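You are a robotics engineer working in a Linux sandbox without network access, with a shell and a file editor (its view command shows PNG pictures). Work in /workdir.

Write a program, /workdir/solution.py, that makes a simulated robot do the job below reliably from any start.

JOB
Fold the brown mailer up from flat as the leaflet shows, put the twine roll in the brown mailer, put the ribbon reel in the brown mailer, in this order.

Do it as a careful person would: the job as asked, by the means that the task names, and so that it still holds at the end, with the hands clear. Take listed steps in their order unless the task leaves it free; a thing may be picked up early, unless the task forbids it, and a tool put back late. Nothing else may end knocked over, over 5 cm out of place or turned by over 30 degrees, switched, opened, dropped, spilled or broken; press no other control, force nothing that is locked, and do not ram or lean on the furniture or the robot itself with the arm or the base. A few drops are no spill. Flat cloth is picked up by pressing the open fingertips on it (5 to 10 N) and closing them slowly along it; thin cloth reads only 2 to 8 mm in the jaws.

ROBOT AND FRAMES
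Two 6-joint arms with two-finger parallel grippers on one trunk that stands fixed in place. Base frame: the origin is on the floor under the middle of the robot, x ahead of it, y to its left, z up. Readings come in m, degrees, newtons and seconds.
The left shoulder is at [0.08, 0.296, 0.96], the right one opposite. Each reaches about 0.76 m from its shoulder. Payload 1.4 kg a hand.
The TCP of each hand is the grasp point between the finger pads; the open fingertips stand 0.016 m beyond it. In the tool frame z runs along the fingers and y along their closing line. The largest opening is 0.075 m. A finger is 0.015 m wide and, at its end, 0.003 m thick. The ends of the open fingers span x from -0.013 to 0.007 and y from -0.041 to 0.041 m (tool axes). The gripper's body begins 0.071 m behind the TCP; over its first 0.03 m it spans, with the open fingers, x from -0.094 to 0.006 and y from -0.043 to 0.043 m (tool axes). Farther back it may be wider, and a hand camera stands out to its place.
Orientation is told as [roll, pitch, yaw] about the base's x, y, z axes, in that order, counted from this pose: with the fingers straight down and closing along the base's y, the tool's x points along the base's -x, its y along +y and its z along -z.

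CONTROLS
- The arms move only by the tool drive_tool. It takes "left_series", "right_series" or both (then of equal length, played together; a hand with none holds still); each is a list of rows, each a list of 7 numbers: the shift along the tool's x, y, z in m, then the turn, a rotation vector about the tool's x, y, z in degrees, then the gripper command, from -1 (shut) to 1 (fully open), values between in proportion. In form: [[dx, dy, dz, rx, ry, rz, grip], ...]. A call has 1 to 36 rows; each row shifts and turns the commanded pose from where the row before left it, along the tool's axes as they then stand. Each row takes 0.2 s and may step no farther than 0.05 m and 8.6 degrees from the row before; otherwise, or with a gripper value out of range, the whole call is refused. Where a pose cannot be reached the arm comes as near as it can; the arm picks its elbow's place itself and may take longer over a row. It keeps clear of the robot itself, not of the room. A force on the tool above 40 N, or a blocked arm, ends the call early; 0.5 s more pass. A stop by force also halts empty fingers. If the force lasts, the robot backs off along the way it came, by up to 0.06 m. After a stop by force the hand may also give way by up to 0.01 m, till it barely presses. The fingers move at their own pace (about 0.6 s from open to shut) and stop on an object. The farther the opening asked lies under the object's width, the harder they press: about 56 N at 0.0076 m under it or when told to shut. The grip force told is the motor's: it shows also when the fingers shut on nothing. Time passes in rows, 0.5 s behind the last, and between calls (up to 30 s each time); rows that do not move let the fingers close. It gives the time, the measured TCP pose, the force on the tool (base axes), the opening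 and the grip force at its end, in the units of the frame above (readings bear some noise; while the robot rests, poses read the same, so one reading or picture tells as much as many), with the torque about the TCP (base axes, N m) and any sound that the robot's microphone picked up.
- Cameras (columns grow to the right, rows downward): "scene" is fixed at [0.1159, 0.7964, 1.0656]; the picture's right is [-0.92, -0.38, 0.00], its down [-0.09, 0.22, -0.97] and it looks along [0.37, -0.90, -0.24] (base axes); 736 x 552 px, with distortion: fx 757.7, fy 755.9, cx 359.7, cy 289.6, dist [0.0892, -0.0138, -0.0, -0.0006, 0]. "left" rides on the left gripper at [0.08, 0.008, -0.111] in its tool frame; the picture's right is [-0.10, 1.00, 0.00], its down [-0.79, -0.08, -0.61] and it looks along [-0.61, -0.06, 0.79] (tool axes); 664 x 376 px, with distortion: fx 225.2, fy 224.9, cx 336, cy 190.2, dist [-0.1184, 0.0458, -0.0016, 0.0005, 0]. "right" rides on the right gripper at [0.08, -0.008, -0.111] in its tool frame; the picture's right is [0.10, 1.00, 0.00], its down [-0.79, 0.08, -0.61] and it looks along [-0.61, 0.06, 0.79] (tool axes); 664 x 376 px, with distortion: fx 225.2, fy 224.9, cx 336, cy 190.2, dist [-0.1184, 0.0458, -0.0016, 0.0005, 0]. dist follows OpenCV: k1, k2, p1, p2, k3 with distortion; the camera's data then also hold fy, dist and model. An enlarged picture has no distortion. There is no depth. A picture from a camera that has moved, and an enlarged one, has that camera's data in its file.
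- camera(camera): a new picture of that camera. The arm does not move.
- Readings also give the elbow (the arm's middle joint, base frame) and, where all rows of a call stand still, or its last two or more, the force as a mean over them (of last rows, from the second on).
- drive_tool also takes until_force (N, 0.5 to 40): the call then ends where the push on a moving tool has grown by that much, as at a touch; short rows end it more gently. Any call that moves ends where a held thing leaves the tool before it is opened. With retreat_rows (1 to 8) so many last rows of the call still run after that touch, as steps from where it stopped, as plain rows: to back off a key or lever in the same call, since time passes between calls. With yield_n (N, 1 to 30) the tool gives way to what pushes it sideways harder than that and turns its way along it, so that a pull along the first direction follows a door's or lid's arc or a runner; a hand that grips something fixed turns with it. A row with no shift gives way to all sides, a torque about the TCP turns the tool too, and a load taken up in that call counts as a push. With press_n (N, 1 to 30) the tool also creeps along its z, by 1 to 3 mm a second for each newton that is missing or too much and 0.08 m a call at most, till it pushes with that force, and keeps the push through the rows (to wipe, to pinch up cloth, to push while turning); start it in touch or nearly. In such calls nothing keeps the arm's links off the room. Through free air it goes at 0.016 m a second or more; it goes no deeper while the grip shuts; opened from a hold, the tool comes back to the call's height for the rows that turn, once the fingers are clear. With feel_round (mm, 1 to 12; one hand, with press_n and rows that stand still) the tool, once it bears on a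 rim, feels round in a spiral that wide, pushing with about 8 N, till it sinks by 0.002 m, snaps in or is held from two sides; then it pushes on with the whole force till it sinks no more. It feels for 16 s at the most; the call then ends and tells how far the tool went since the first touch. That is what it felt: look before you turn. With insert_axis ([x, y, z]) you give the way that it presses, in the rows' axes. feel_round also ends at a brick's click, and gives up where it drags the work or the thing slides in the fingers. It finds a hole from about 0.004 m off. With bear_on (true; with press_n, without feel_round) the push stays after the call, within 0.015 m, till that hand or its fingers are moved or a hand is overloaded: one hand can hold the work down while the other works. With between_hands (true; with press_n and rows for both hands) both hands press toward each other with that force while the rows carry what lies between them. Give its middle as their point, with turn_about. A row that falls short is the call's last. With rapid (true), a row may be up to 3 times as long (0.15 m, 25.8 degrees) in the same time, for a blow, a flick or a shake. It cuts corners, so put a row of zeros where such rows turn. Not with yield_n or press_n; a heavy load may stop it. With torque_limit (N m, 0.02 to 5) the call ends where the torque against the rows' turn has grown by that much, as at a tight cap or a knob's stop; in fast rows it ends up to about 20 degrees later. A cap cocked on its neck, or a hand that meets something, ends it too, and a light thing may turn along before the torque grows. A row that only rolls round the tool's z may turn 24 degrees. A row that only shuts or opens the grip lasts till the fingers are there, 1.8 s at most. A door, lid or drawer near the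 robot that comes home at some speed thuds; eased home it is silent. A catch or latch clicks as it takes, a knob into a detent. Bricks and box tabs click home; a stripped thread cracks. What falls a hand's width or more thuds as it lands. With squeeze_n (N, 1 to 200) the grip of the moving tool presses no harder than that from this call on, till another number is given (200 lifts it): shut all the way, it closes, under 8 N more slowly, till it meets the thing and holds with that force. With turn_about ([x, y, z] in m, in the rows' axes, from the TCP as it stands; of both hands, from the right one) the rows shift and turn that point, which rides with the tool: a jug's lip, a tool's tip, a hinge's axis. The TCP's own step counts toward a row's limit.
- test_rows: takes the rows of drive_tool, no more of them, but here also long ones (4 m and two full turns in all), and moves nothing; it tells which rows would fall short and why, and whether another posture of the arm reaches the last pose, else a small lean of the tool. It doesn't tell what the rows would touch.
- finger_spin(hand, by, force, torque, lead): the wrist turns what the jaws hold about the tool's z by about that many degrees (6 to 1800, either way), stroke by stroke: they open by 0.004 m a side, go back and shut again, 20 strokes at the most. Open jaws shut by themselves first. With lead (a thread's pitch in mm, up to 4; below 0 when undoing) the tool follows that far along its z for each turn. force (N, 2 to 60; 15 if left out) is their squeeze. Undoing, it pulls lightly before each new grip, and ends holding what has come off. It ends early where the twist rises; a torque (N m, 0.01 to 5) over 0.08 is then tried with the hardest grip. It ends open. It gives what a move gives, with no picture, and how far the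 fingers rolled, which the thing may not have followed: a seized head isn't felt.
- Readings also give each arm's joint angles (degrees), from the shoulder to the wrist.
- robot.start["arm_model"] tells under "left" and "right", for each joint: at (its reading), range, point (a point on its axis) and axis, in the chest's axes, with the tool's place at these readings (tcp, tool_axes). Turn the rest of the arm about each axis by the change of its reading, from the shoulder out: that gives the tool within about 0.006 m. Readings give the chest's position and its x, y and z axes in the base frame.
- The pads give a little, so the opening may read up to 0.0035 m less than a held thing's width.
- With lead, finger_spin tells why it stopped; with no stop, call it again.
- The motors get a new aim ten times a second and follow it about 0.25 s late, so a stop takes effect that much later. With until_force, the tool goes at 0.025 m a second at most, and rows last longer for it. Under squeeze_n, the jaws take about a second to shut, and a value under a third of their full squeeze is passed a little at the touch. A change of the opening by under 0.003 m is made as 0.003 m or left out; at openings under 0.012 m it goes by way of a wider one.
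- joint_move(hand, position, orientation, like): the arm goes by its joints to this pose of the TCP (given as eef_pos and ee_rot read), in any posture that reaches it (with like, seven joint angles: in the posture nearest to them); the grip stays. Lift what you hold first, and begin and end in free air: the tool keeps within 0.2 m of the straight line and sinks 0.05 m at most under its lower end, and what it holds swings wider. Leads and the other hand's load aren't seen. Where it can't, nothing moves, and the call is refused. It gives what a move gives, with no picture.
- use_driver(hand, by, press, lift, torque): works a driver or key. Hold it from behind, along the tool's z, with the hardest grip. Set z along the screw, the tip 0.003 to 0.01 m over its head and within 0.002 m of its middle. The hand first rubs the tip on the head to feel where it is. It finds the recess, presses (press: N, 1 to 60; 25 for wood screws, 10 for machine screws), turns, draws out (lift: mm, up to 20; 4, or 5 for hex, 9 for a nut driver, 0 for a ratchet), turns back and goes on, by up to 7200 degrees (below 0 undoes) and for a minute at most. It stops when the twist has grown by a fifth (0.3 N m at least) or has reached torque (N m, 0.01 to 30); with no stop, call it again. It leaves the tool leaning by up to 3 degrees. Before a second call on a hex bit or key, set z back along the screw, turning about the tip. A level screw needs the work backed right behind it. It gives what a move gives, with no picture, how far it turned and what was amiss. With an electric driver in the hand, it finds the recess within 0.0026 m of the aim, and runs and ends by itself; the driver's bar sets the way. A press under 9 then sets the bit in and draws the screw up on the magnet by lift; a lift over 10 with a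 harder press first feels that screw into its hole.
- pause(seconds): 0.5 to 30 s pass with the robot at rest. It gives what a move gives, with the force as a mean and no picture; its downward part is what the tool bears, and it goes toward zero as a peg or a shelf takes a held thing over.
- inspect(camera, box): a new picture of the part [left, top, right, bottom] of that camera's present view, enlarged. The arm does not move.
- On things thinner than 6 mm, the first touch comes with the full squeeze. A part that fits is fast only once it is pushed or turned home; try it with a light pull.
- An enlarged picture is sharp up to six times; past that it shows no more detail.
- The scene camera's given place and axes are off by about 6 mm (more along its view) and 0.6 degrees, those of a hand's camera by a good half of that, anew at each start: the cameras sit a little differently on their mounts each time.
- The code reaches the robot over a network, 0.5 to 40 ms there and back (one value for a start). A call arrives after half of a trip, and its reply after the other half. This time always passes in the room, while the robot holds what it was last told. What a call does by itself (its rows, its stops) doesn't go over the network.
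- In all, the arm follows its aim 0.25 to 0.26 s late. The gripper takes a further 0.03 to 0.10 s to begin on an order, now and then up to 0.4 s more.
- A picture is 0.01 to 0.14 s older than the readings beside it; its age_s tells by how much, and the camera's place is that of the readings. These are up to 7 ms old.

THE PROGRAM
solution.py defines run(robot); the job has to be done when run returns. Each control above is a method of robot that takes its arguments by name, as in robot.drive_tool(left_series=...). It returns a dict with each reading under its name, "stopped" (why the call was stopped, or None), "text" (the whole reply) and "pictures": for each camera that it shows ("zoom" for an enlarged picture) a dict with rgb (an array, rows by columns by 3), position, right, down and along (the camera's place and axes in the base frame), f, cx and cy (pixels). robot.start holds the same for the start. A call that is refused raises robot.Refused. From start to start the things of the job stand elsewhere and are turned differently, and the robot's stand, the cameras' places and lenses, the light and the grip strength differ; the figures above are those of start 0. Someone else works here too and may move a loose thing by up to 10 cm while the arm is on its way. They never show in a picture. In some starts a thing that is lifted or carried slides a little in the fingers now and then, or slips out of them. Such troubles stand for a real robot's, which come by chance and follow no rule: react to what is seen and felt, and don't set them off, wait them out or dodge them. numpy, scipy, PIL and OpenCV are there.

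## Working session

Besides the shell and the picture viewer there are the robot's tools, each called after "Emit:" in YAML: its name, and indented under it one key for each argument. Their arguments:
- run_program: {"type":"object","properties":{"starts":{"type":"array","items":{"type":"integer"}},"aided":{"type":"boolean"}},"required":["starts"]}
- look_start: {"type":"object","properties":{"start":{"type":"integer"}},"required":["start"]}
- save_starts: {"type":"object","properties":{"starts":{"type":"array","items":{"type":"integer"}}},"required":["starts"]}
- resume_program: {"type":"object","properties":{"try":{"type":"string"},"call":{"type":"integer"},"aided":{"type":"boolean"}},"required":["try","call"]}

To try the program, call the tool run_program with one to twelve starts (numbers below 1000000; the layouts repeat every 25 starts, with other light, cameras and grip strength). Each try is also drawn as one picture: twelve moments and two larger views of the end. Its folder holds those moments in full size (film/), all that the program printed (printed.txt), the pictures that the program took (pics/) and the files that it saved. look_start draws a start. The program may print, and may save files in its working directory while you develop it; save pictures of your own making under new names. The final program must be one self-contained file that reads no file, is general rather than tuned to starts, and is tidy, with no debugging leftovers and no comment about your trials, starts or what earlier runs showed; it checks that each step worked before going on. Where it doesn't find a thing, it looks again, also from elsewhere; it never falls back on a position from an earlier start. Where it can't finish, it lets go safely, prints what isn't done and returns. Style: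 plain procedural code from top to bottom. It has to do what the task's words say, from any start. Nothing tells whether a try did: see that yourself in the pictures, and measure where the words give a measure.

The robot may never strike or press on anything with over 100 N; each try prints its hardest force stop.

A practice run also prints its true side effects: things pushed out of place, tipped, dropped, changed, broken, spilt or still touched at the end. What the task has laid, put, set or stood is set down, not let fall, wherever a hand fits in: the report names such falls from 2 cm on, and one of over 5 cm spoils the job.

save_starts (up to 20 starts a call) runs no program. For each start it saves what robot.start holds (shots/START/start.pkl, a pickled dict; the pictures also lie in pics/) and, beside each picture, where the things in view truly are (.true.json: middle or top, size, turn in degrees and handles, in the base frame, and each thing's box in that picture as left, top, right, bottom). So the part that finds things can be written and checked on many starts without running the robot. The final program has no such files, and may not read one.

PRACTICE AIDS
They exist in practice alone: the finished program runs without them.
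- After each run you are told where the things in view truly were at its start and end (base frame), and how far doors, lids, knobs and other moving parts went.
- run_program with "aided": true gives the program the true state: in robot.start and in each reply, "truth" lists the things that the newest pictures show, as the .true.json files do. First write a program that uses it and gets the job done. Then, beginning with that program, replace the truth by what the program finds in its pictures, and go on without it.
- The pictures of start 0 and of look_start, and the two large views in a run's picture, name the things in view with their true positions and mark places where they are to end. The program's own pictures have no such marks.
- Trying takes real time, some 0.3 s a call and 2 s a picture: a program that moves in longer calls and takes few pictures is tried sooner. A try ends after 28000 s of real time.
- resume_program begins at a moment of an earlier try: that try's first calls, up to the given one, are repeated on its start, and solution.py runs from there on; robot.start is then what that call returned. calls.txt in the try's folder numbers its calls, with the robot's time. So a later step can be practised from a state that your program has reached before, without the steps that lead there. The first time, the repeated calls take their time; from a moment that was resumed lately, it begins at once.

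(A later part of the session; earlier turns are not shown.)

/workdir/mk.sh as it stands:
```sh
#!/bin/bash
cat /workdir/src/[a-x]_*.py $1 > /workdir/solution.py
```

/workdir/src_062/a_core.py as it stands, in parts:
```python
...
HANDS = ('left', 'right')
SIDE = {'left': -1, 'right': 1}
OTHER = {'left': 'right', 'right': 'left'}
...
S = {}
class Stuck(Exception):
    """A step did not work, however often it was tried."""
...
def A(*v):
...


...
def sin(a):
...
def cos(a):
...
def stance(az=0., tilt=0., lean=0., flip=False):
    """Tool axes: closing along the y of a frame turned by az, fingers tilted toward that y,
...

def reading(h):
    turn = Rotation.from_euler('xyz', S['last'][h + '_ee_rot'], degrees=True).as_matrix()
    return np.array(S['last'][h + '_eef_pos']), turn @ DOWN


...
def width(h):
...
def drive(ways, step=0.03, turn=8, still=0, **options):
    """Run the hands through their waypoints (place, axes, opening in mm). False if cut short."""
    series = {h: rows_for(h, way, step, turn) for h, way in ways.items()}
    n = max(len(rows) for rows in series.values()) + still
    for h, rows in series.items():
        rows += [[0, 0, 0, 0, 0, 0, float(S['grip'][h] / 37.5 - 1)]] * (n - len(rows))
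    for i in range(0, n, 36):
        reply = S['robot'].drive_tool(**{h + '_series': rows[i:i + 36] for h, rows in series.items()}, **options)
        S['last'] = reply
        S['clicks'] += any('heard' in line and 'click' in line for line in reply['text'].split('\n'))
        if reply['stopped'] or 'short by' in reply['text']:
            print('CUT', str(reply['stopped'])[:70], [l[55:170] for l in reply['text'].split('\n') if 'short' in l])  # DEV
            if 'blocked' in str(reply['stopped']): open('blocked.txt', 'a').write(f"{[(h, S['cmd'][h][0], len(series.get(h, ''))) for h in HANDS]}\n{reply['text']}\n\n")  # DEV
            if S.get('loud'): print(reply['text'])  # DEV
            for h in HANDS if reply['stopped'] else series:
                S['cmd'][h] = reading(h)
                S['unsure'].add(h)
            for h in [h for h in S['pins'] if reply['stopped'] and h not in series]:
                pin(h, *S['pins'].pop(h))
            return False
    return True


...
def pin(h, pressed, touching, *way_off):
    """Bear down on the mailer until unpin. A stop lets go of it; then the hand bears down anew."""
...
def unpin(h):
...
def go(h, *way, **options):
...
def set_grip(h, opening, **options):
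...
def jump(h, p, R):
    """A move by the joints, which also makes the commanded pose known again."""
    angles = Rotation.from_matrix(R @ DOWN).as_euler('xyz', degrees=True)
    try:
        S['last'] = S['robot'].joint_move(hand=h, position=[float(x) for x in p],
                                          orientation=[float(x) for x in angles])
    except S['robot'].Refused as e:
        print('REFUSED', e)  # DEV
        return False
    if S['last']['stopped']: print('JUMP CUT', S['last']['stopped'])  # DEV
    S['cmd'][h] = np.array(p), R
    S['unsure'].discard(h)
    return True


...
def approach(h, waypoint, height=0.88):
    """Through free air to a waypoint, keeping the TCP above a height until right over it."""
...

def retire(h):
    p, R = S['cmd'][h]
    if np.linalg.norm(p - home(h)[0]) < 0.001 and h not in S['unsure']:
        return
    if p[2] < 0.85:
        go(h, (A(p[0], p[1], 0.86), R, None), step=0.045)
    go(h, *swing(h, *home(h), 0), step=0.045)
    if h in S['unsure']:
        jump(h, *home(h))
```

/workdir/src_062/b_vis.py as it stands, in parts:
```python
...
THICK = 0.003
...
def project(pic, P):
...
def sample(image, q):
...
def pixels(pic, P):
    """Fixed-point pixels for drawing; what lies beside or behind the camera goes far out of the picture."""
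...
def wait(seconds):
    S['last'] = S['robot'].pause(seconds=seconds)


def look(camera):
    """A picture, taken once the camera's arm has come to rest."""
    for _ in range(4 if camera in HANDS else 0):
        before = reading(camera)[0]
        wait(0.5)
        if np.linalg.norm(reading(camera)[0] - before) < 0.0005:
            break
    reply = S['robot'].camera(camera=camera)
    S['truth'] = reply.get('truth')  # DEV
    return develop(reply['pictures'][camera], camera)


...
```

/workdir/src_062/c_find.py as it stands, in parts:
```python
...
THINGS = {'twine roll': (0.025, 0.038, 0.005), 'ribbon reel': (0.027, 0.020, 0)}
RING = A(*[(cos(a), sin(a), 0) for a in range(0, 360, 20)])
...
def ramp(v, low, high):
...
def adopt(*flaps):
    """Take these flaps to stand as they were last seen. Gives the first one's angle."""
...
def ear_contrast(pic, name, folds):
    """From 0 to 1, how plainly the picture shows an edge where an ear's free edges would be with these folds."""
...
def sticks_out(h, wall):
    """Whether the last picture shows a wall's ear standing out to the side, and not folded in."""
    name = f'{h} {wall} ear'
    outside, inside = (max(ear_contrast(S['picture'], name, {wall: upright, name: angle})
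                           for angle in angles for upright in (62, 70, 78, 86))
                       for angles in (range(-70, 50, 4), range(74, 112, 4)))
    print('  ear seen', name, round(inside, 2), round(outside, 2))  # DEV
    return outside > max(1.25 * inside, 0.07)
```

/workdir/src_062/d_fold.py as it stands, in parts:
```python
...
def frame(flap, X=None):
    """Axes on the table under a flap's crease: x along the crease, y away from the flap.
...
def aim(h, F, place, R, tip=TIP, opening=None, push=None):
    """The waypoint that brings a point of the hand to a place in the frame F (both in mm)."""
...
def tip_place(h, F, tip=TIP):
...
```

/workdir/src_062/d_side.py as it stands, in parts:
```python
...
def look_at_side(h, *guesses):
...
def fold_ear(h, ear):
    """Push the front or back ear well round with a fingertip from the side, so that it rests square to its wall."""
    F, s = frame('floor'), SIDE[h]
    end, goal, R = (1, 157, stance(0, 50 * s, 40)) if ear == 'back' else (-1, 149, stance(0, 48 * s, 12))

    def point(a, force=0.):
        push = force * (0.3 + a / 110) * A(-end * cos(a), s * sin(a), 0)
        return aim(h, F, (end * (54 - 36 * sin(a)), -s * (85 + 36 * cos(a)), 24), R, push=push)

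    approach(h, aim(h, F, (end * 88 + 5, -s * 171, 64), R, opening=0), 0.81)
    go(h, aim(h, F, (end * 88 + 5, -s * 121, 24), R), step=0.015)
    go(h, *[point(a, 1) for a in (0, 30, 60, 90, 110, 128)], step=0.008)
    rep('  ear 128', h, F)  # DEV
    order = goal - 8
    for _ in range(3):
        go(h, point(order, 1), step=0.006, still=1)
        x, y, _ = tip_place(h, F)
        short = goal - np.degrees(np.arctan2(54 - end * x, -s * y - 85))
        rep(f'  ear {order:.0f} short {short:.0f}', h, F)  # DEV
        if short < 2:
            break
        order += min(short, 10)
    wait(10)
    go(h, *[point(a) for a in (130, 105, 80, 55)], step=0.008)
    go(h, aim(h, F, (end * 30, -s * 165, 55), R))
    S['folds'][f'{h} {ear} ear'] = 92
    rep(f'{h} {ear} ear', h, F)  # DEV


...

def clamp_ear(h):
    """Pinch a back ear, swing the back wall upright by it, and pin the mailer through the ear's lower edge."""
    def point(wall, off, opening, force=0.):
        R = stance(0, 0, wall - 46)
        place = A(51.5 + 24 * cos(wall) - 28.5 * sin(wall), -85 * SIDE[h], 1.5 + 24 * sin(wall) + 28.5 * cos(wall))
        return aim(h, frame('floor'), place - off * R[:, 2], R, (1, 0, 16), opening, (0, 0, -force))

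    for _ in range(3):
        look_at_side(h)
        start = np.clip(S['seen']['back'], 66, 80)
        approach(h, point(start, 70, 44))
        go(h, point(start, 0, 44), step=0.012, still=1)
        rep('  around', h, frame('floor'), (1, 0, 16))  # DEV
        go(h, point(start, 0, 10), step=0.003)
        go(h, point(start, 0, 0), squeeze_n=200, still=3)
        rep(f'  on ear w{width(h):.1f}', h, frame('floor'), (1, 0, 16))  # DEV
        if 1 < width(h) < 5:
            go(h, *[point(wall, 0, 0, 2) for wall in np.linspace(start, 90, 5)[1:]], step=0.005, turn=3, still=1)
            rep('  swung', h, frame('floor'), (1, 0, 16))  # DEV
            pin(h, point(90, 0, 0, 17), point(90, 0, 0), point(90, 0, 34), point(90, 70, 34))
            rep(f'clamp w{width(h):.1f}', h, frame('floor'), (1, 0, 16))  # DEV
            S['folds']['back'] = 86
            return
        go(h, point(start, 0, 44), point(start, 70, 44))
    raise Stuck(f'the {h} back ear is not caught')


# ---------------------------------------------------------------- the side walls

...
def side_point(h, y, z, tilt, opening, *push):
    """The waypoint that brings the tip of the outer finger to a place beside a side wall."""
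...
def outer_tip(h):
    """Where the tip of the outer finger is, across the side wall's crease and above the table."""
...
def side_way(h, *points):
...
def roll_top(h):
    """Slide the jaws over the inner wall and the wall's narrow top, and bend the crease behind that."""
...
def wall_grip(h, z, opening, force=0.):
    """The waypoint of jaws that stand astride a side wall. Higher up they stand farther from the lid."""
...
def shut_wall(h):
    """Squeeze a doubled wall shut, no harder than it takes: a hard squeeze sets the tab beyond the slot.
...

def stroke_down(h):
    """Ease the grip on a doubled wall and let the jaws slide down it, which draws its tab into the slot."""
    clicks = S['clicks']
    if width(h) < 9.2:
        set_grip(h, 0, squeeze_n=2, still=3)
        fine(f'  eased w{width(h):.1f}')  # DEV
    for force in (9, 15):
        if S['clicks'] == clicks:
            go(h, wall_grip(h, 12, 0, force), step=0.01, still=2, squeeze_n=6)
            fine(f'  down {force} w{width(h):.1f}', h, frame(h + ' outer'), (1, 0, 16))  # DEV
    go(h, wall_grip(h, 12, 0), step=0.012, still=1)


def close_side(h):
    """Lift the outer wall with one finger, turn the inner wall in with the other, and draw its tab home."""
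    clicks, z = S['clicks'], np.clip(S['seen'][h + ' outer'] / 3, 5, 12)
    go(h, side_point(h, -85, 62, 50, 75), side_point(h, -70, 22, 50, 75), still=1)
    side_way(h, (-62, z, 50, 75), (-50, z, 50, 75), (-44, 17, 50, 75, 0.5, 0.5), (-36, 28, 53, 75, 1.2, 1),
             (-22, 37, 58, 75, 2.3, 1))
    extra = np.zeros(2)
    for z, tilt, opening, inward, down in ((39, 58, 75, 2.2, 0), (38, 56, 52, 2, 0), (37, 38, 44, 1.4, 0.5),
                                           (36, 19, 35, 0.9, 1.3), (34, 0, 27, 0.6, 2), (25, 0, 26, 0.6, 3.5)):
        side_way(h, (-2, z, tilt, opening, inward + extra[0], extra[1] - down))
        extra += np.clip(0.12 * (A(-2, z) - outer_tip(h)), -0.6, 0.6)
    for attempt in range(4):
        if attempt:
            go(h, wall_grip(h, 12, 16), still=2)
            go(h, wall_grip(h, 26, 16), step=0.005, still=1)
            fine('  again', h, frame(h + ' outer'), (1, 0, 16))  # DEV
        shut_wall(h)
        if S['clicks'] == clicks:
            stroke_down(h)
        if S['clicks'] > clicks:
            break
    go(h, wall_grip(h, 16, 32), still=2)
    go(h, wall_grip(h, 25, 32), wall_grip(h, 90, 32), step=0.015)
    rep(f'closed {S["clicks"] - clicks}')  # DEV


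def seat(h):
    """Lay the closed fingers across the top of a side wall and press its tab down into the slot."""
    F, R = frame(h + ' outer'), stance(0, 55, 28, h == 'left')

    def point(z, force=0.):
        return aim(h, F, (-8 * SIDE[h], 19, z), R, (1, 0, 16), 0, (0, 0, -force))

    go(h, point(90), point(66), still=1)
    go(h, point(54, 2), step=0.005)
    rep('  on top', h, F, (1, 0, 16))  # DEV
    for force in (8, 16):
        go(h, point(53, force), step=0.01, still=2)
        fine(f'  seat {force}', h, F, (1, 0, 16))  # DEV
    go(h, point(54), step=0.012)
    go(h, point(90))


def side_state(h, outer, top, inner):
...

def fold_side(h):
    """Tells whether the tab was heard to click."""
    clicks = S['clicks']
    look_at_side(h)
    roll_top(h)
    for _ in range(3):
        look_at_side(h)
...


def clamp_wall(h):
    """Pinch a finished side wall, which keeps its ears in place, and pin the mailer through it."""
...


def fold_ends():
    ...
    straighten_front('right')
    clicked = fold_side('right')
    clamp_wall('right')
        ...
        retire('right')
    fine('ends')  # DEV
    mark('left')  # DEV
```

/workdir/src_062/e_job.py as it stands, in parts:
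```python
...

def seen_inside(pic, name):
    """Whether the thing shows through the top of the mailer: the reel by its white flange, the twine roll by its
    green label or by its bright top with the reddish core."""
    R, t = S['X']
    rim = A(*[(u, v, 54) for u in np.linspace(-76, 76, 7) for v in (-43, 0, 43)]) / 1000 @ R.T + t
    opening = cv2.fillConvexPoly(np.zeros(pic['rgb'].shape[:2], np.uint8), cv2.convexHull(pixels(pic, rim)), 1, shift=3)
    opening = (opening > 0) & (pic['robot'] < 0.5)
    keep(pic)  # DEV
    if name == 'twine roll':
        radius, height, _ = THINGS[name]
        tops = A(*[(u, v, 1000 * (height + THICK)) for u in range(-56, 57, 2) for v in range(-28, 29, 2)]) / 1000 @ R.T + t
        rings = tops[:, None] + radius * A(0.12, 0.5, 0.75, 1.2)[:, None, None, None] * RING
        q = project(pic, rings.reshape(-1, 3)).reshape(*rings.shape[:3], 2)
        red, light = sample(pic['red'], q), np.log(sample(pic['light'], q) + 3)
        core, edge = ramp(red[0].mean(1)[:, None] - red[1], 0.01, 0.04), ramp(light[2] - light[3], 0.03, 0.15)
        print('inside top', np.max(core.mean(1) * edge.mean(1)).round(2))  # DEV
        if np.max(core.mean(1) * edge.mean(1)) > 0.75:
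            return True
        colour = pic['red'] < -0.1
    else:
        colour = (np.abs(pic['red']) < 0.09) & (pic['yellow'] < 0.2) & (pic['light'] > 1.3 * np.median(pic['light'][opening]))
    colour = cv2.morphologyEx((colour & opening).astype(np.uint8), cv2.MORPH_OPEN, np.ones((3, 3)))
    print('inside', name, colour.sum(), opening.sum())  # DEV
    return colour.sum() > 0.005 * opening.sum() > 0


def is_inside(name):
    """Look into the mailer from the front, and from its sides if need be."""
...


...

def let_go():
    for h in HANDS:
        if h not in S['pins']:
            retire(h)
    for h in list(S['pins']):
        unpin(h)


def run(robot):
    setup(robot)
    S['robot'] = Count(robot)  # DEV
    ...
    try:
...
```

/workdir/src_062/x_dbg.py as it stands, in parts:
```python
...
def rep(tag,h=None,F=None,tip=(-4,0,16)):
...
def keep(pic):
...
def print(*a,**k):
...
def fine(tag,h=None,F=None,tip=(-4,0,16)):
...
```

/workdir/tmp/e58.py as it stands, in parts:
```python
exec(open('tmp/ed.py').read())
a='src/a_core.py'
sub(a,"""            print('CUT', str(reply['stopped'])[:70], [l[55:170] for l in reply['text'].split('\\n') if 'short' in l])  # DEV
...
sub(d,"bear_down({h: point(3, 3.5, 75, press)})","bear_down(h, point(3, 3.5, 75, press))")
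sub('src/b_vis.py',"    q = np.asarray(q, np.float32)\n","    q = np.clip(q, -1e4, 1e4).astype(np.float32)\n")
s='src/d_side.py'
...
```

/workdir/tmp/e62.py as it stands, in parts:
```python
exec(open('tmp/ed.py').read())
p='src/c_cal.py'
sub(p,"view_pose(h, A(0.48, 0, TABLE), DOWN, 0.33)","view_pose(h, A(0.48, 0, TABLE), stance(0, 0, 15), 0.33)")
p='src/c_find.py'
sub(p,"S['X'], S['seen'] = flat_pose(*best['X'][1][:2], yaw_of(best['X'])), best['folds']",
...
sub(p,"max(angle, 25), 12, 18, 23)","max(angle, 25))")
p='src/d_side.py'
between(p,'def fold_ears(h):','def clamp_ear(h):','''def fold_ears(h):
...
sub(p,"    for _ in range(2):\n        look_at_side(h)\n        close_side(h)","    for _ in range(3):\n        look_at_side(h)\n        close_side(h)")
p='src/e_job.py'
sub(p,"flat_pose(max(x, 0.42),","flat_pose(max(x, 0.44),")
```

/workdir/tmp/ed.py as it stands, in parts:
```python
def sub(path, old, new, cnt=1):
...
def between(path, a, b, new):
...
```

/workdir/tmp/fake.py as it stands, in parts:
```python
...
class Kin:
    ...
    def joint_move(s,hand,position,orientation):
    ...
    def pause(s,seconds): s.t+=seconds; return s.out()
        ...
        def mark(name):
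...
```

```bash
cd /workdir; cat tmp/ed.py; cat > tmp/p1.py <<'E'
exec(open('tmp/ed.py').read())
# ---- core: listen to every reply
sub('src/a_core.py','''def reading(h):
''','''def listen(reply):
    """Count the clicks of the tabs."""
    S['clicks'] += any('heard' in line and 'click' in line for line in reply['text'].split('\\n'))
    return reply


def reading(h):
''')
sub('src/a_core.py','''        S['last'] = reply
        S['clicks'] += any('heard' in line and 'click' in line for line in reply['text'].split('\\n'))
''','''        S['last'] = listen(reply)
''')
sub('src/a_core.py','''        S['last'] = S['robot'].joint_move(hand=h, position=[float(x) for x in p],
                                          orientation=[float(x) for x in angles])
    except S['robot'].Refused as e:
        print('REFUSED', e)  # DEV
''','''        S['last'] = listen(S['robot'].joint_move(hand=h, position=[float(x) for x in p],
                                                 orientation=[float(x) for x in angles]))
    except S['robot'].Refused:
        print('REFUSED jump', h, p)  # DEV
''')
sub('src/b_vis.py',"S['last'] = S['robot'].pause(seconds=seconds)","S['last'] = listen(S['robot'].pause(seconds=seconds))")
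sub('src/b_vis.py',"reply = S['robot'].camera(camera=camera)","reply = listen(S['robot'].camera(camera=camera))")
# ---- ears
sub('src/c_find.py','''    outside, inside = (max(ear_contrast(S['picture'], name, {wall: upright, name: angle})
                           for angle in angles for upright in (62, 70, 78, 86))
                       for angles in (range(-70, 50, 4), range(74, 112, 4)))
''','''    leans = (58, 61, 64, 67) if wall == 'back' else (72, 76, 80)
    outside, inside = (max(ear_contrast(S['picture'], name, {wall: lean, name: angle}) for angle in angles for lean in leans)
                       for angles in (range(-40, 76, 4), range(76, 112, 4)))
''')
sub('src/d_side.py','''    go(h, *[point(a) for a in (130, 105, 80, 55)], step=0.008)
    go(h, aim(h, F, (end * 30, -s * 165, 55), R))
''','''    if ear == 'back':
        go(h, aim(h, F, tip_place(h, F) - 75 * R[:, 2], R), step=0.008)
    else:
        go(h, *[point(a) for a in (130, 105, 80, 55)], step=0.008)
    go(h, aim(h, F, (-30, -s * 165, 70), R))
''')
between('src/d_side.py','def clamp_ear(h):','# ---------------------------------------------------------------- the side walls','''def ear_grip(h, wall, off, opening, force=0.):
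    """The waypoint of jaws astride a back ear, or drawn off it, when the back wall stands at this angle."""
    R = stance(0, 0, wall - 46)
    place = A(51.5 + 24 * cos(wall) - 28.5 * sin(wall), -85 * SIDE[h], 1.5 + 24 * sin(wall) + 28.5 * cos(wall))
    return aim(h, frame('floor'), place - off * R[:, 2], R, (1, 0, 16), opening, (0, 0, -force))


def pin_ear(h, start, wall):
    """Swing the back wall by the ear that the hand holds, and pin the mailer through the ear's lower edge."""
    S['pins'].pop(h, None)
    go(h, ear_grip(h, start, 0, 0), step=0.012)
    go(h, *[ear_grip(h, a, 0, 0, 2) for a in np.linspace(start, wall, 5)[1:]], step=0.005, turn=3, still=1)
    rep('  swung', h, frame('floor'), (1, 0, 16))  # DEV
    pin(h, ear_grip(h, wall, 0, 0, 17), ear_grip(h, wall, 0, 0), ear_grip(h, wall, 0, 34), ear_grip(h, wall, 70, 34))
    rep(f'clamp w{width(h):.1f}', h, frame('floor'), (1, 0, 16))  # DEV
    S['folds']['back'], S['ear held at'] = 86, wall


def clamp_ear(h):
    """Pinch a back ear and hold the back wall almost upright by it."""
    for _ in range(3):
        look_at_side(h)
        approach(h, ear_grip(h, 66, 70, 44))
        go(h, ear_grip(h, 66, 0, 44), step=0.012, still=1)
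        rep('  around', h, frame('floor'), (1, 0, 16))  # DEV
        go(h, ear_grip(h, 66, 0, 10), step=0.003)
        go(h, ear_grip(h, 66, 0, 0), squeeze_n=200, still=3)
        rep(f'  on ear w{width(h):.1f}', h, frame('floor'), (1, 0, 16))  # DEV
        if 1 < width(h) < 5:
            return pin_ear(h, 66, 88)
        go(h, ear_grip(h, 66, 0, 44), ear_grip(h, 66, 70, 44))
    raise Stuck(f'the {h} back ear is not caught')


def trim_back(h):
    """Set the back wall right. Leaning in, it pinches the inner wall; leaning out, it lifts its ear against it."""
    if 'ear held at' in S and abs(S['seen']['back'] - 87) > 1.5:
        pin_ear(h, S['ear held at'], S['ear held at'] - 4 * np.sign(S['seen']['back'] - 87))


''')
between('src/d_side.py','def stroke_down(h):','def seat(h):','''def stroke_down(h):
    """Take a shut wall lightly and let the jaws slide down it, which draws its tab into the slot."""
    clicks = S['clicks']
    for squeeze in (3, 3, 4, 5):
        if width(h) > 10.4 or S['last'][h + '_grip_force'] > 9:
            set_grip(h, 14, still=2)
            set_grip(h, 0, squeeze_n=squeeze, still=5)
            fine(f'  eased w{width(h):.1f} g{S["last"][h + "_grip_force"]:.0f}')  # DEV
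    for force in (9, 15):
        if S['clicks'] == clicks:
            go(h, wall_grip(h, 12, 0, force), step=0.01, still=2, squeeze_n=4)
            fine(f'  down {force} w{width(h):.1f} g{S["last"][h + "_grip_force"]:.0f}', h, frame(h + ' outer'), (1, 0, 16))  # DEV
    go(h, wall_grip(h, 12, 0), step=0.012, still=1)


def raise_side(h):
    """Lift the outer wall with one finger and turn the inner wall in with the other."""
    z = np.clip(S['seen'][h + ' outer'] / 3, 5, 12)
    go(h, side_point(h, -85, 62, 50, 75), side_point(h, -70, 22, 50, 75), still=1)
    side_way(h, (-62, z, 50, 75), (-50, z, 50, 75), (-44, 17, 50, 75, 0.5, 0.5), (-36, 28, 53, 75, 1.2, 1),
             (-22, 37, 58, 75, 2.3, 1))
    extra = np.zeros(2)
    for z, tilt, opening, inward, down in ((39, 58, 75, 2.2, 0), (38, 56, 52, 2, 0), (37, 38, 44, 1.4, 0.5),
                                           (36, 19, 35, 0.9, 1.3), (34, 0, 27, 0.6, 2), (25, 0, 26, 0.6, 3.5)):
        side_way(h, (-2, z, tilt, opening, inward + extra[0], extra[1] - down))
        extra += np.clip(0.12 * (A(-2, z) - outer_tip(h)), -0.6, 0.6)


def latch(h):
    """With the jaws astride a doubled wall, draw its tab home, and let go."""
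    clicks = S['clicks']
    for attempt in range(4):
        if attempt:
            go(h, wall_grip(h, 12, 16), still=2)
            go(h, wall_grip(h, 26, 16), step=0.005, still=1)
            fine('  again', h, frame(h + ' outer'), (1, 0, 16))  # DEV
        shut_wall(h)
        if S['clicks'] == clicks:
            stroke_down(h)
        if S['clicks'] > clicks:
            break
    go(h, wall_grip(h, 16, 32), still=2)
    go(h, wall_grip(h, 25, 32), wall_grip(h, 90, 32), step=0.015)
    rep(f'closed {S["clicks"] - clicks}')  # DEV


''')
between('src/d_side.py','def fold_side(h):','def clamp_wall(h):','''def stands(h):
    """Look whether a side wall that was shut has stayed up."""
    S['folds'].update(side_state(h, 90, 85, 95))
    look_at_side(h, side_state(h, 53, 45, 65), side_state(h, 14, 52, 20))
    if S['seen'][h + ' outer'] < 75:
        adopt(h + ' outer', h + ' top', h + ' inner')
    return S['seen'][h + ' outer'] >= 75


def close_side(h, up):
    """Shut a side wall, which may be up already, until its tab clicks. Tells whether it did."""
    clicks = S['clicks']
    for attempt in range(4):
        if attempt:
            trim_back(OTHER[h])
            up = stands(h)
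        if up:
            go(h, wall_grip(h, 90, 36))
            go(h, wall_grip(h, 26, 36), step=0.015, still=1)
        else:
            raise_side(h)
        latch(h)
        up = stands(h)
        if up:
            seat(h)
            rep('seated')  # DEV
            if S['clicks'] > clicks:
                return True
    if not up:
        raise Stuck(f'the tab of the {h} wall is not in its slot')
    return False


def fold_side(h):
    look_at_side(h)
    roll_top(h)
    look_at_side(h)
    return close_side(h, False)


''')
between('src/d_side.py',"    clicked = fold_side('right')","    fine('ends')  # DEV",'''    latched = {'right': fold_side('right')}
    clamp_wall('right')
    unpin('left')
    del S['ear held at']
    mark('right')  # DEV
    latched['left'] = fold_side('left')
    if not latched['right']:
        clamp_wall('left')
        unpin('right')
        latched['right'] = close_side('right', stands('right'))
    let_go()
    for h in HANDS:
        if not latched[h]:
            print(f'The {h} wall stands, but its tab was not heard to click.')
''')
# ---- things
between('src/e_job.py','def seen_inside(pic, name):','def is_inside(name):','''def seen_inside(pic, name):
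    """Whether a thing's bright round top shows in the mailer: the twine roll's with its reddish core, the reel's
    with its dark hole."""
    (R, t), (radius, height, _) = S['X'], THINGS[name]
    rim = A(*[(u, v, 54) for u in np.linspace(-76, 76, 7) for v in (-48, 0, 48)]) / 1000 @ R.T + t
    opening = cv2.fillConvexPoly(np.zeros_like(pic['robot']), cv2.convexHull(pixels(pic, rim)), 1, shift=3)
    tops = A(*[(u, v, 1000 * (height + THICK)) for u in range(-56, 57, 2) for v in range(-28, 29, 2)]) / 1000 @ R.T + t
    rings = tops[:, None] + radius * A(0.08, 0.4, 0.8, 1.2)[:, None, None, None] * RING
    q = project(pic, rings.reshape(-1, 3)).reshape(*rings.shape[:3], 2)
    red, light = sample(pic['red'], q), np.log(sample(pic['light'], q) + 3)
    seen = sample(opening * (1 - pic['robot']), q) > 0.5
    if name == 'twine roll':
        core = ramp(red[0].mean(1)[:, None] - red[1], 0.01, 0.04)
    else:
        core = ramp(light[1] - light[0].mean(1)[:, None], 0.15, 0.4)
    edge = ramp(light[2] - light[3], 0.03, 0.15)
    score = np.prod([np.sum(sign * valid, 1) / np.maximum(np.sum(valid, 1), 10)
                     for sign, valid in ((core, seen[1]), (edge, seen[2] & seen[3]))], 0)
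    keep(pic); print('inside', name, score.max().round(2))  # DEV
    return score.max() > 0.72


''')
between('src/e_job.py','def let_go():','def run(robot):','')
sub('src/a_core.py','''def retire(h):
''','''def let_go():
    for h in HANDS:
        if h not in S['pins']:
            retire(h)
    for h in list(S['pins']):
        unpin(h)


def retire(h):
''')
E
python3 tmp/p1.py && ./mk.sh && python3 tmp/fake.py "[0,19,3]" 2>&1 | tail -30; cat tmp/fake.py
```

```text
def sub(path, old, new, cnt=1):
    s=open(path).read(); assert s.count(old)>=1, (path, old[:60]); open(path,'w').write(s.replace(old,new) if cnt==0 else s.replace(old,new,cnt))
def between(path, a, b, new):
    s=open(path).read(); assert a in s,(path,a); i=s.index(a); j=s.index(b,i) if b else len(s); open(path,'w').write(s[:i]+new+s[j:])
#0 [0.504, 0.139] 169.0 [ 0.3   0.74 -0.3   0.48] t 1536 calls 914 cpu 10 
#19 [0.387, 0.114] 49.0 [ 0.24  0.66 -0.25  0.5 ] t 1527 calls 914 cpu 8 
#3 [0.489, -0.023] -95.0 [ 0.34  0.76 -0.39  0.36] t 1573 calls 927 cpu 11 
import os,sys; os.environ['OFFLINE']='1'
exec(open('tmp/L.py').read())
import glob,json,time,io,contextlib
class Refused(Exception): pass
class Kin:
    Refused=Refused
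    def __init__(s,start):
        s.start=start; s.r={k:v for k,v in start.items() if k!='pictures'}; s.r.update(text='',stopped=None); s.cmd={}; s.t=0; s.bad=[]; s.calls=0
    def upd(s,h,p,R):
        s.cmd[h]=p,R; q,m=inverse(h,p,R)
        if m<0: s.bad.append((h,round(m),np.round(q).tolist(),np.round(p,2).tolist(),[f.function for f in __import__('inspect').stack()[2:9] if f.function not in ('f','drive','go','drive_tool','<lambda>')][:3]))
        s.r[h+'_eef_pos']=p; s.r[h+'_ee_rot']=Rotation.from_matrix(R@DOWN).as_euler('xyz',degrees=True); s.r[h+'_joint angles']=np.insert(q,2,0)
    def out(s): s.r['time_s']=s.t; s.calls+=1; return dict(s.r)
    def drive_tool(s,**kw):
        for h in HANDS:
            rows=kw.get(h+'_series')
            if not rows: continue
            assert len(rows)<=36
            p,R=s.cmd.get(h) or reading(h)
            for r in rows:
                assert np.linalg.norm(r[:3])<=.05 and np.linalg.norm(r[3:6])<=8.6 and -1<=r[6]<=1,r
                p=p+R@r[:3]; R=R@rot(*r[3:6])
            s.upd(h,p,R); w=(r[6]+1)*37.5; fn=stack_names()
            if w<1: w=60 if 'crack' in fn else 9 if 'close_side' in fn else 50 if {'put_in','set_aside'}&set(fn) else 2.7
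            s.r[h+'_width']=w/1000; s.t+=.2*len(rows)+.5
        return s.out()
    def joint_move(s,hand,position,orientation):
        s.upd(hand,A(*position),Rotation.from_euler('xyz',orientation,degrees=True).as_matrix()@DOWN); s.t+=2; return s.out()
    def pause(s,seconds): s.t+=seconds; return s.out()
def load(f):
    pic,X,folds,D=pickle.load(open(f,'rb')); S.update(D); read_colours(pic); pic['robot']=robot_mask(pic); return prepare(pic)
real_command=command
def command(h,p,R,push=None,at=None):
    out=real_command(h,p,R,push,at); fn=[]; f=sys._getframe()
    while f: fn.append(f.f_code.co_name); f=f.f_back
    if 'bear' in fn:
        q,m=inverse(h,*out)
        if m<0: S['robot'].r.bad.append((h,round(m),np.round(q).tolist(),np.round(out[0],2).tolist(),['pushed']))
        return p,R
    return out
def stack_names():
    fn=[]; f=sys._getframe(1)
    while f: fn.append(f.f_code.co_name); f=f.f_back
    return fn
real_survey=survey; real_prepare=prepare
def one(n,verbose=False):
    global sticks_out,seen_inside,calibrate,overview_,find_thing,survey,observe,look,prepare,spot,keep,mark,rep,tX,titem
    st,T=shot(n); m=T['brown mailer']; items={k:A(*T[k]['centre'][:2]) for k in THINGS if k in T}
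    prepare=real_prepare
    if os.path.exists(f'runs/053_start{n}/items.pkl'):
        S['at']=items; real_survey([load(f'runs/053_start{n}/v{k:03d}.pkl') for k in (2,3,4,5)]); edges,leaf=S['edges'],S['leaflet']
    else:
        c=(items['twine roll'][1]+items['ribbon reel'][1])/2; b=max(.66,max(p[:,0].max() for p in footprint(flat_pose(*m['centre'][:2],m['yaw']),{}))+.02,items['twine roll'][0]+.06,items['ribbon reel'][0]+.06)
        edges=(b-.42,b,c-.375,c+.375); leaf=(GRID[...,0]>b)&(abs(GRID[...,1]-c)<.22)
    def calibrate(): S['X']=flat_pose(*m['centre'][:2],m['yaw']); return True
    def find_thing(name,pics=()): S['at'].setdefault(name,items[name]); return True
    def survey(pics): S['edges'],S['leaflet']=edges,leaf
    def observe(h,*g): K.t+=1; S['seen']=dict(S['folds']); return 0
    sticks_out=lambda h,w:False; seen_inside=lambda p,n:True; look=lambda h:None; prepare=lambda p:p; spot=lambda pic,name,near:(1,near); keep=lambda p:None; rep=lambda *a:None; tX=lambda:None; titem=lambda n:''
    marks=[]; mark=lambda name:marks.append((name,round(K.t)))
    if os.environ.get('UPTO'):
        def mark(name):
            if name==os.environ['UPTO']: raise Stuck('upto')
    K=Kin(st); buf=io.StringIO(); t0=time.process_time()
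    with contextlib.redirect_stdout(buf): run(K)
    L=buf.getvalue().split('\n')
    print(f'#{n}',m['centre'][:2],m['yaw'],np.round(edges,2),'t',round(K.t),'calls',K.calls,'cpu',round(time.process_time()-t0),L[-2][:70] if 'Stopped' in L[-2] else '')
    for l in L:
        if l.startswith(('aside','grasp','slide','ajar front','ajar tuck')) and verbose: print('    ',l)
    if verbose: print(marks)
    seen=set()
    for b in K.bad:
        key=(b[0],tuple(b[4]))
        if key not in seen: seen.add(key); print('   BAD',*b)
for n in eval(sys.argv[1]): one(n,len(sys.argv)>2)
```

```bash
cd /workdir; cp -r src src_066; ./mk.sh
```

```text
(no output)
```

Emit:
run_program:
  starts: [101,106,109,110,111,112,113,116,118,119,120,121]
  aided: true

```text
start 101: the program ran to its end; ended at 1175 s after 771 calls; force stops 1, the hardest at 40 N; side effects: none; picture: runs/066_start101/film.png
truly, at the start (base frame, m): brown mailer middle [0.451, -0.003, 0.741], turned -104.0 degrees; twine roll middle [0.454, 0.301, 0.759], turned -32.0 degrees; brown mailer inside top [0.455, -0.004, 0.743], turned -104.0 degrees; ribbon reel middle [0.453, -0.247, 0.75], turned -46.0 degrees; wooden tray middle [0.465, 0.595, 0.754], turned -90.0 degrees; brown mailer right front ear middle [0.35, -0.087, 0.741], turned to -0.0 degrees (shut 90.0, open 0.0); brown mailer right inner wall middle [0.408, -0.171, 0.741], turned to -0.0 degrees (shut 90.0, open 0.0); brown mailer right wall top middle [0.415, -0.143, 0.741], turned to -0.0 degrees (shut 90.0, open 0.0); brown mailer right outer wall middle [0.422, -0.114, 0.741], turned to -0.0 degrees (shut 90.0, open 0.0); brown mailer front wall middle [0.375, 0.017, 0.741], turned to 0.0 degrees (shut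 90.0, open 0.0); brown mailer right back ear middle [0.498, -0.125, 0.741], turned to 0.0 degrees (shut 90.0, open 0.0); brown mailer back wall middle [0.526, -0.022, 0.741], turned to -0.0 degrees (shut 90.0, open 0.0); brown mailer right lid wing middle [0.577, -0.134, 0.741], turned to 0.0 degrees (shut 90.0, open 0.0); brown mailer left front ear middle [0.403, 0.12, 0.741], turned to -0.0 degrees (shut 90.0, open 0.0); brown mailer lid middle [0.6, -0.041, 0.741], turned to -0.0 degrees (shut 90.0, open 0.0); brown mailer left outer wall middle [0.479, 0.109, 0.741], turned to -0.0 degrees (shut 90.0, open 0.0)
truly, at the end (base frame, m): brown mailer middle [0.456, 0.025, 0.741], turned -91.0 degrees; twine roll middle [0.466, 0.062, 0.762], turned -34.0 degrees; brown mailer inside top [0.46, 0.025, 0.743], turned -91.0 degrees; ribbon reel middle [0.452, 0.0, 0.753], turned -47.0 degrees; brown mailer left lid wing middle [0.51, 0.121, 0.845], turned to 0.3 degrees (shut 90.0, open 0.0); brown mailer left wall top middle [0.457, 0.111, 0.794], turned to 94.9 degrees (shut 90.0, open 0.0); brown mailer left outer wall middle [0.457, 0.114, 0.768], turned to 89.5 degrees (shut 90.0, open 0.0); brown mailer left inner wall middle [0.457, 0.107, 0.768], turned to 84.4 degrees (shut 90.0, open 0.0); brown mailer right lid wing middle [0.507, -0.071, 0.845], turned to 0.2 degrees (shut 90.0, open 0.0); brown mailer right wall top middle [0.455, -0.06, 0.794], turned to 92.4 degrees (shut 90.0, open 0.0); brown mailer tuck flap middle [0.505, 0.025, 0.917], turned to 13.6 degrees (shut 90.0, open 0.0); brown mailer right outer wall middle [0.455, -0.063, 0.768], turned to 89.5 degrees (shut 90.0, open 0.0); brown mailer right inner wall middle [0.455, -0.056, 0.769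], turned to 86.8 degrees (shut 90.0, open 0.0); wooden tray middle [0.465, 0.595, 0.754], turned -90.0 degrees; brown mailer front wall middle [0.404, 0.026, 0.768], turned to 89.3 degrees (shut 90.0, open 0.0); brown mailer lid middle [0.509, 0.025, 0.844], turned to -0.1 degrees (shut 90.0, open 0.0)
truly, parts that move: brown mailer right front ear turns from 90 (shut) to 0 (open) degrees: -0 at the start, -27.9 to 160.3 on the way, 89.4 at the end; brown mailer right inner wall turns from 90 (shut) to 0 (open) degrees: -0 at the start, -0.1 to 109.5 on the way, 86.8 at the end; brown mailer right wall top turns from 90 (shut) to 0 (open) degrees: -0 at the start, -0.2 to 97.4 on the way, 92.4 at the end; brown mailer right outer wall turns from 90 (shut) to 0 (open) degrees: -0 at the start, -0.3 to 90.4 on the way, 89.5 at the end; brown mailer front wall turns from 90 (shut) to 0 (open) degrees: 0 at the start, 0 to 146.6 on the way, 89.3 at the end; brown mailer right back ear turns from 90 (shut) to 0 (open) degrees: 0 at the start, 0 to 148.9 on the way, 89.4 at the end; brown mailer back wall turns from 90 (shut) to 0 (open) degrees: -0 at the start, -0.1 to 128.6 on the way, 89.3 at the end; brown mailer right lid wing turns from 90 (shut) to 0 (open) degrees: 0 at the start, 0 to 0.4 on the way, 0.2 at the end
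The mailer is folded, with the twine roll and the ribbon reel in it.

start 106: the program ran to its end; ended at 1432 s after 918 calls; force stops 1, the hardest at 40 N; side effects: none; picture: runs/066_start106/film.png
truly, at the start (base frame, m): brown mailer middle [0.438, -0.144, 0.741], turned -55.0 degrees; twine roll middle [0.459, 0.229, 0.759], turned 170.0 degrees; brown mailer inside top [0.442, -0.142, 0.743], turned -55.0 degrees; ribbon reel middle [0.491, -0.386, 0.75], turned 157.0 degrees; wooden tray middle [0.515, 0.445, 0.754], turned -90.0 degrees; brown mailer right front ear middle [0.438, -0.276, 0.741], turned to -0.0 degrees (shut 90.0, open 0.0); brown mailer front wall middle [0.375, -0.189, 0.741], turned to 0.0 degrees (shut 90.0, open 0.0); brown mailer right wall top middle [0.522, -0.262, 0.741], turned to -0.0 degrees (shut 90.0, open 0.0); brown mailer right inner wall middle [0.539, -0.286, 0.741], turned to -0.0 degrees (shut 90.0, open 0.0); brown mailer right outer wall middle [0.505, -0.238, 0.741], turned to -0.0 degrees (shut 90.0, open 0.0)
truly, at the end (base frame, m): brown mailer middle [0.451, -0.006, 0.741], turned -97.0 degrees; twine roll middle [0.633, 0.232, 0.759], turned 170.0 degrees; brown mailer inside top [0.455, -0.006, 0.743], turned -97.0 degrees; ribbon reel middle [0.491, -0.386, 0.75], turned 157.0 degrees; brown mailer right wall top middle [0.436, -0.127, 0.787], turned to 29.3 degrees (shut 90.0, open 0.0); brown mailer right inner wall middle [0.439, -0.104, 0.802], turned to 71.3 degrees (shut 90.0, open 0.0); brown mailer left inner wall middle [0.471, 0.166, 0.749], turned to 14.3 degrees (shut 90.0, open 0.0); wooden tray middle [0.515, 0.445, 0.754], turned -90.0 degrees;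 brown mailer right lid wing middle [0.521, -0.111, 0.84], turned to -1.0 degrees (shut 90.0, open 0.0); brown mailer right outer wall middle [0.438, -0.11, 0.763], turned to 52.0 degrees (shut 90.0, open 0.0); brown mailer right front ear middle [0.407, -0.088, 0.77], turned to 86.5 degrees (shut 90.0, open 0.0); brown mailer left wall top middle [0.468, 0.138, 0.742], turned to 0.3 degrees (shut 90.0, open 0.0); brown mailer left front ear middle [0.427, 0.079, 0.77], turned to 98.1 degrees (shut 90.0, open 0.0); brown mailer right back ear middle [0.477, -0.096, 0.772], turned to 85.9 degrees (shut 90.0, open 0.0); brown mailer left outer wall middle [0.464, 0.108, 0.742], turned to 0.5 degrees (shut 90.0, open 0.0); brown mailer left lid wing middle [0.544, 0.08, 0.84], turned to 0.2 degrees (shut 90.0, open 0.0)
truly, parts that move: brown mailer right front ear turns from 90 (shut) to 0 (open) degrees: -0 at the start, -22.8 to 162.5 on the way, 86.5 at the end; brown mailer front wall turns from 90 (shut) to 0 (open) degrees: 0 at the start, 0 to 144.4 on the way, 80.9 at the end; brown mailer right wall top turns from 90 (shut) to 0 (open) degrees: -0 at the start, -0.1 to 83.8 on the way, 29.3 at the end; brown mailer right inner wall turns from 90 (shut) to 0 (open) degrees: -0 at the start, -2.3 to 120.3 on the way, 71.3 at the end; brown mailer right outer wall turns from 90 (shut) to 0 (open) degrees: -0 at the start, -0.3 to 90.5 on the way, 52 at the end; brown mailer left inner wall turns from 90 (shut) to 0 (open) degrees: -0 at the start, -0.3 to 40 on the way, 14.3 at the end; brown mailer left lid wing turns from 90 (shut) to 0 (open) degrees: 0 at the start, 0 to 0.5 on the way, 0.2 at the end; brown mailer left wall top turns from 90 (shut) to 0 (open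) degrees: -0 at the start, -0 to 6.7 on the way, 0.3 at the end
Stopped, because the tab of the right wall is not in its slot. Not done: fold the mailer, put the twine roll in the mailer, put the ribbon reel in the mailer.

start 109: the program ran to its end; ended at 1052 s after 681 calls; force stops 0; side effects: none; picture: runs/066_start109/film.png
truly, at the start (base frame, m): brown mailer middle [0.409, 0.026, 0.741], turned -8.0 degrees; twine roll middle [0.496, 0.342, 0.759], turned -33.0 degrees; brown mailer inside top [0.409, 0.03, 0.743], turned -8.0 degrees; ribbon reel middle [0.649, -0.199, 0.75], turned -120.0 degrees; brown mailer left back ear middle [0.313, 0.117, 0.741], turned to 0.0 degrees (shut 90.0, open 0.0); brown mailer left lid wing middle [0.335, 0.193, 0.741], turned to 0.0 degrees (shut 90.0, open 0.0); brown mailer left outer wall middle [0.295, 0.042, 0.741], turned to -0.0 degrees (shut 90.0, open 0.0); brown mailer left wall top middle [0.265, 0.047, 0.741], turned to -0.0 degrees (shut 90.0, open 0.0); brown mailer left inner wall middle [0.237, 0.051, 0.741], turned to -0.0 degrees (shut 90.0, open 0.0); brown mailer back wall middle [0.42, 0.104, 0.741], turned to -0.0 degrees (shut 90.0, open 0.0); brown mailer lid middle [0.43, 0.179, 0.741], turned to -0.0 degrees (shut 90.0, open 0.0); brown mailer left front ear middle [0.292, -0.034, 0.741], turned to -0.0 degrees (shut 90.0, open 0.0); brown mailer tuck flap middle [0.441, 0.251, 0.741], turned to -0.0 degrees (shut 90.0, open 0.0); brown mailer front wall middle [0.398, -0.051, 0.741], turned to 0.0 degrees (shut 90.0, open 0.0); brown mailer right lid wing middle [0.526, 0.167, 0.741], turned to 0.0 degrees (shut 90.0, open 0.0); brown mailer right back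 ear middle [0.526, 0.087, 0.741], turned to 0.0 degrees (shut 90.0, open 0.0)
truly, at the end (base frame, m): brown mailer middle [0.463, 0.02, 0.741], turned -94.0 degrees; twine roll middle [0.475, 0.053, 0.762], turned -38.0 degrees; brown mailer inside top [0.467, 0.02, 0.743], turned -94.0 degrees; ribbon reel middle [0.459, -0.006, 0.753], turned -126.0 degrees; brown mailer left lid wing middle [0.522, 0.113, 0.845], turned to 0.1 degrees (shut 90.0, open 0.0); brown mailer left wall top middle [0.469, 0.105, 0.794], turned to 94.9 degrees (shut 90.0, open 0.0); brown mailer left outer wall middle [0.469, 0.109, 0.768], turned to 89.5 degrees (shut 90.0, open 0.0); brown mailer right lid wing middle [0.509, -0.079, 0.845], turned to 0.1 degrees (shut 90.0, open 0.0); brown mailer left inner wall middle [0.469, 0.101, 0.768], turned to 84.3 degrees (shut 90.0, open 0.0); brown mailer right wall top middle [0.458, -0.065, 0.794], turned to 93.2 degrees (shut 90.0, open 0.0); brown mailer right outer wall middle [0.457, -0.068, 0.768], turned to 89.5 degrees (shut 90.0, open 0.0); brown mailer right inner wall middle [0.458, -0.061, 0.768], turned to 86.1 degrees (shut 90.0, open 0.0); brown mailer tuck flap middle [0.511, 0.017, 0.917], turned to 13.2 degrees (shut 90.0, open 0.0); wooden tray middle [0.465, 0.595, 0.754], turned -90.0 degrees; brown mailer front wall middle [0.412, 0.024, 0.768], turned to 89.5 degrees (shut 90.0, open 0.0); brown mailer lid middle [0.516, 0.017, 0.844], turned to 0.0 degrees (shut 90.0, open 0.0)
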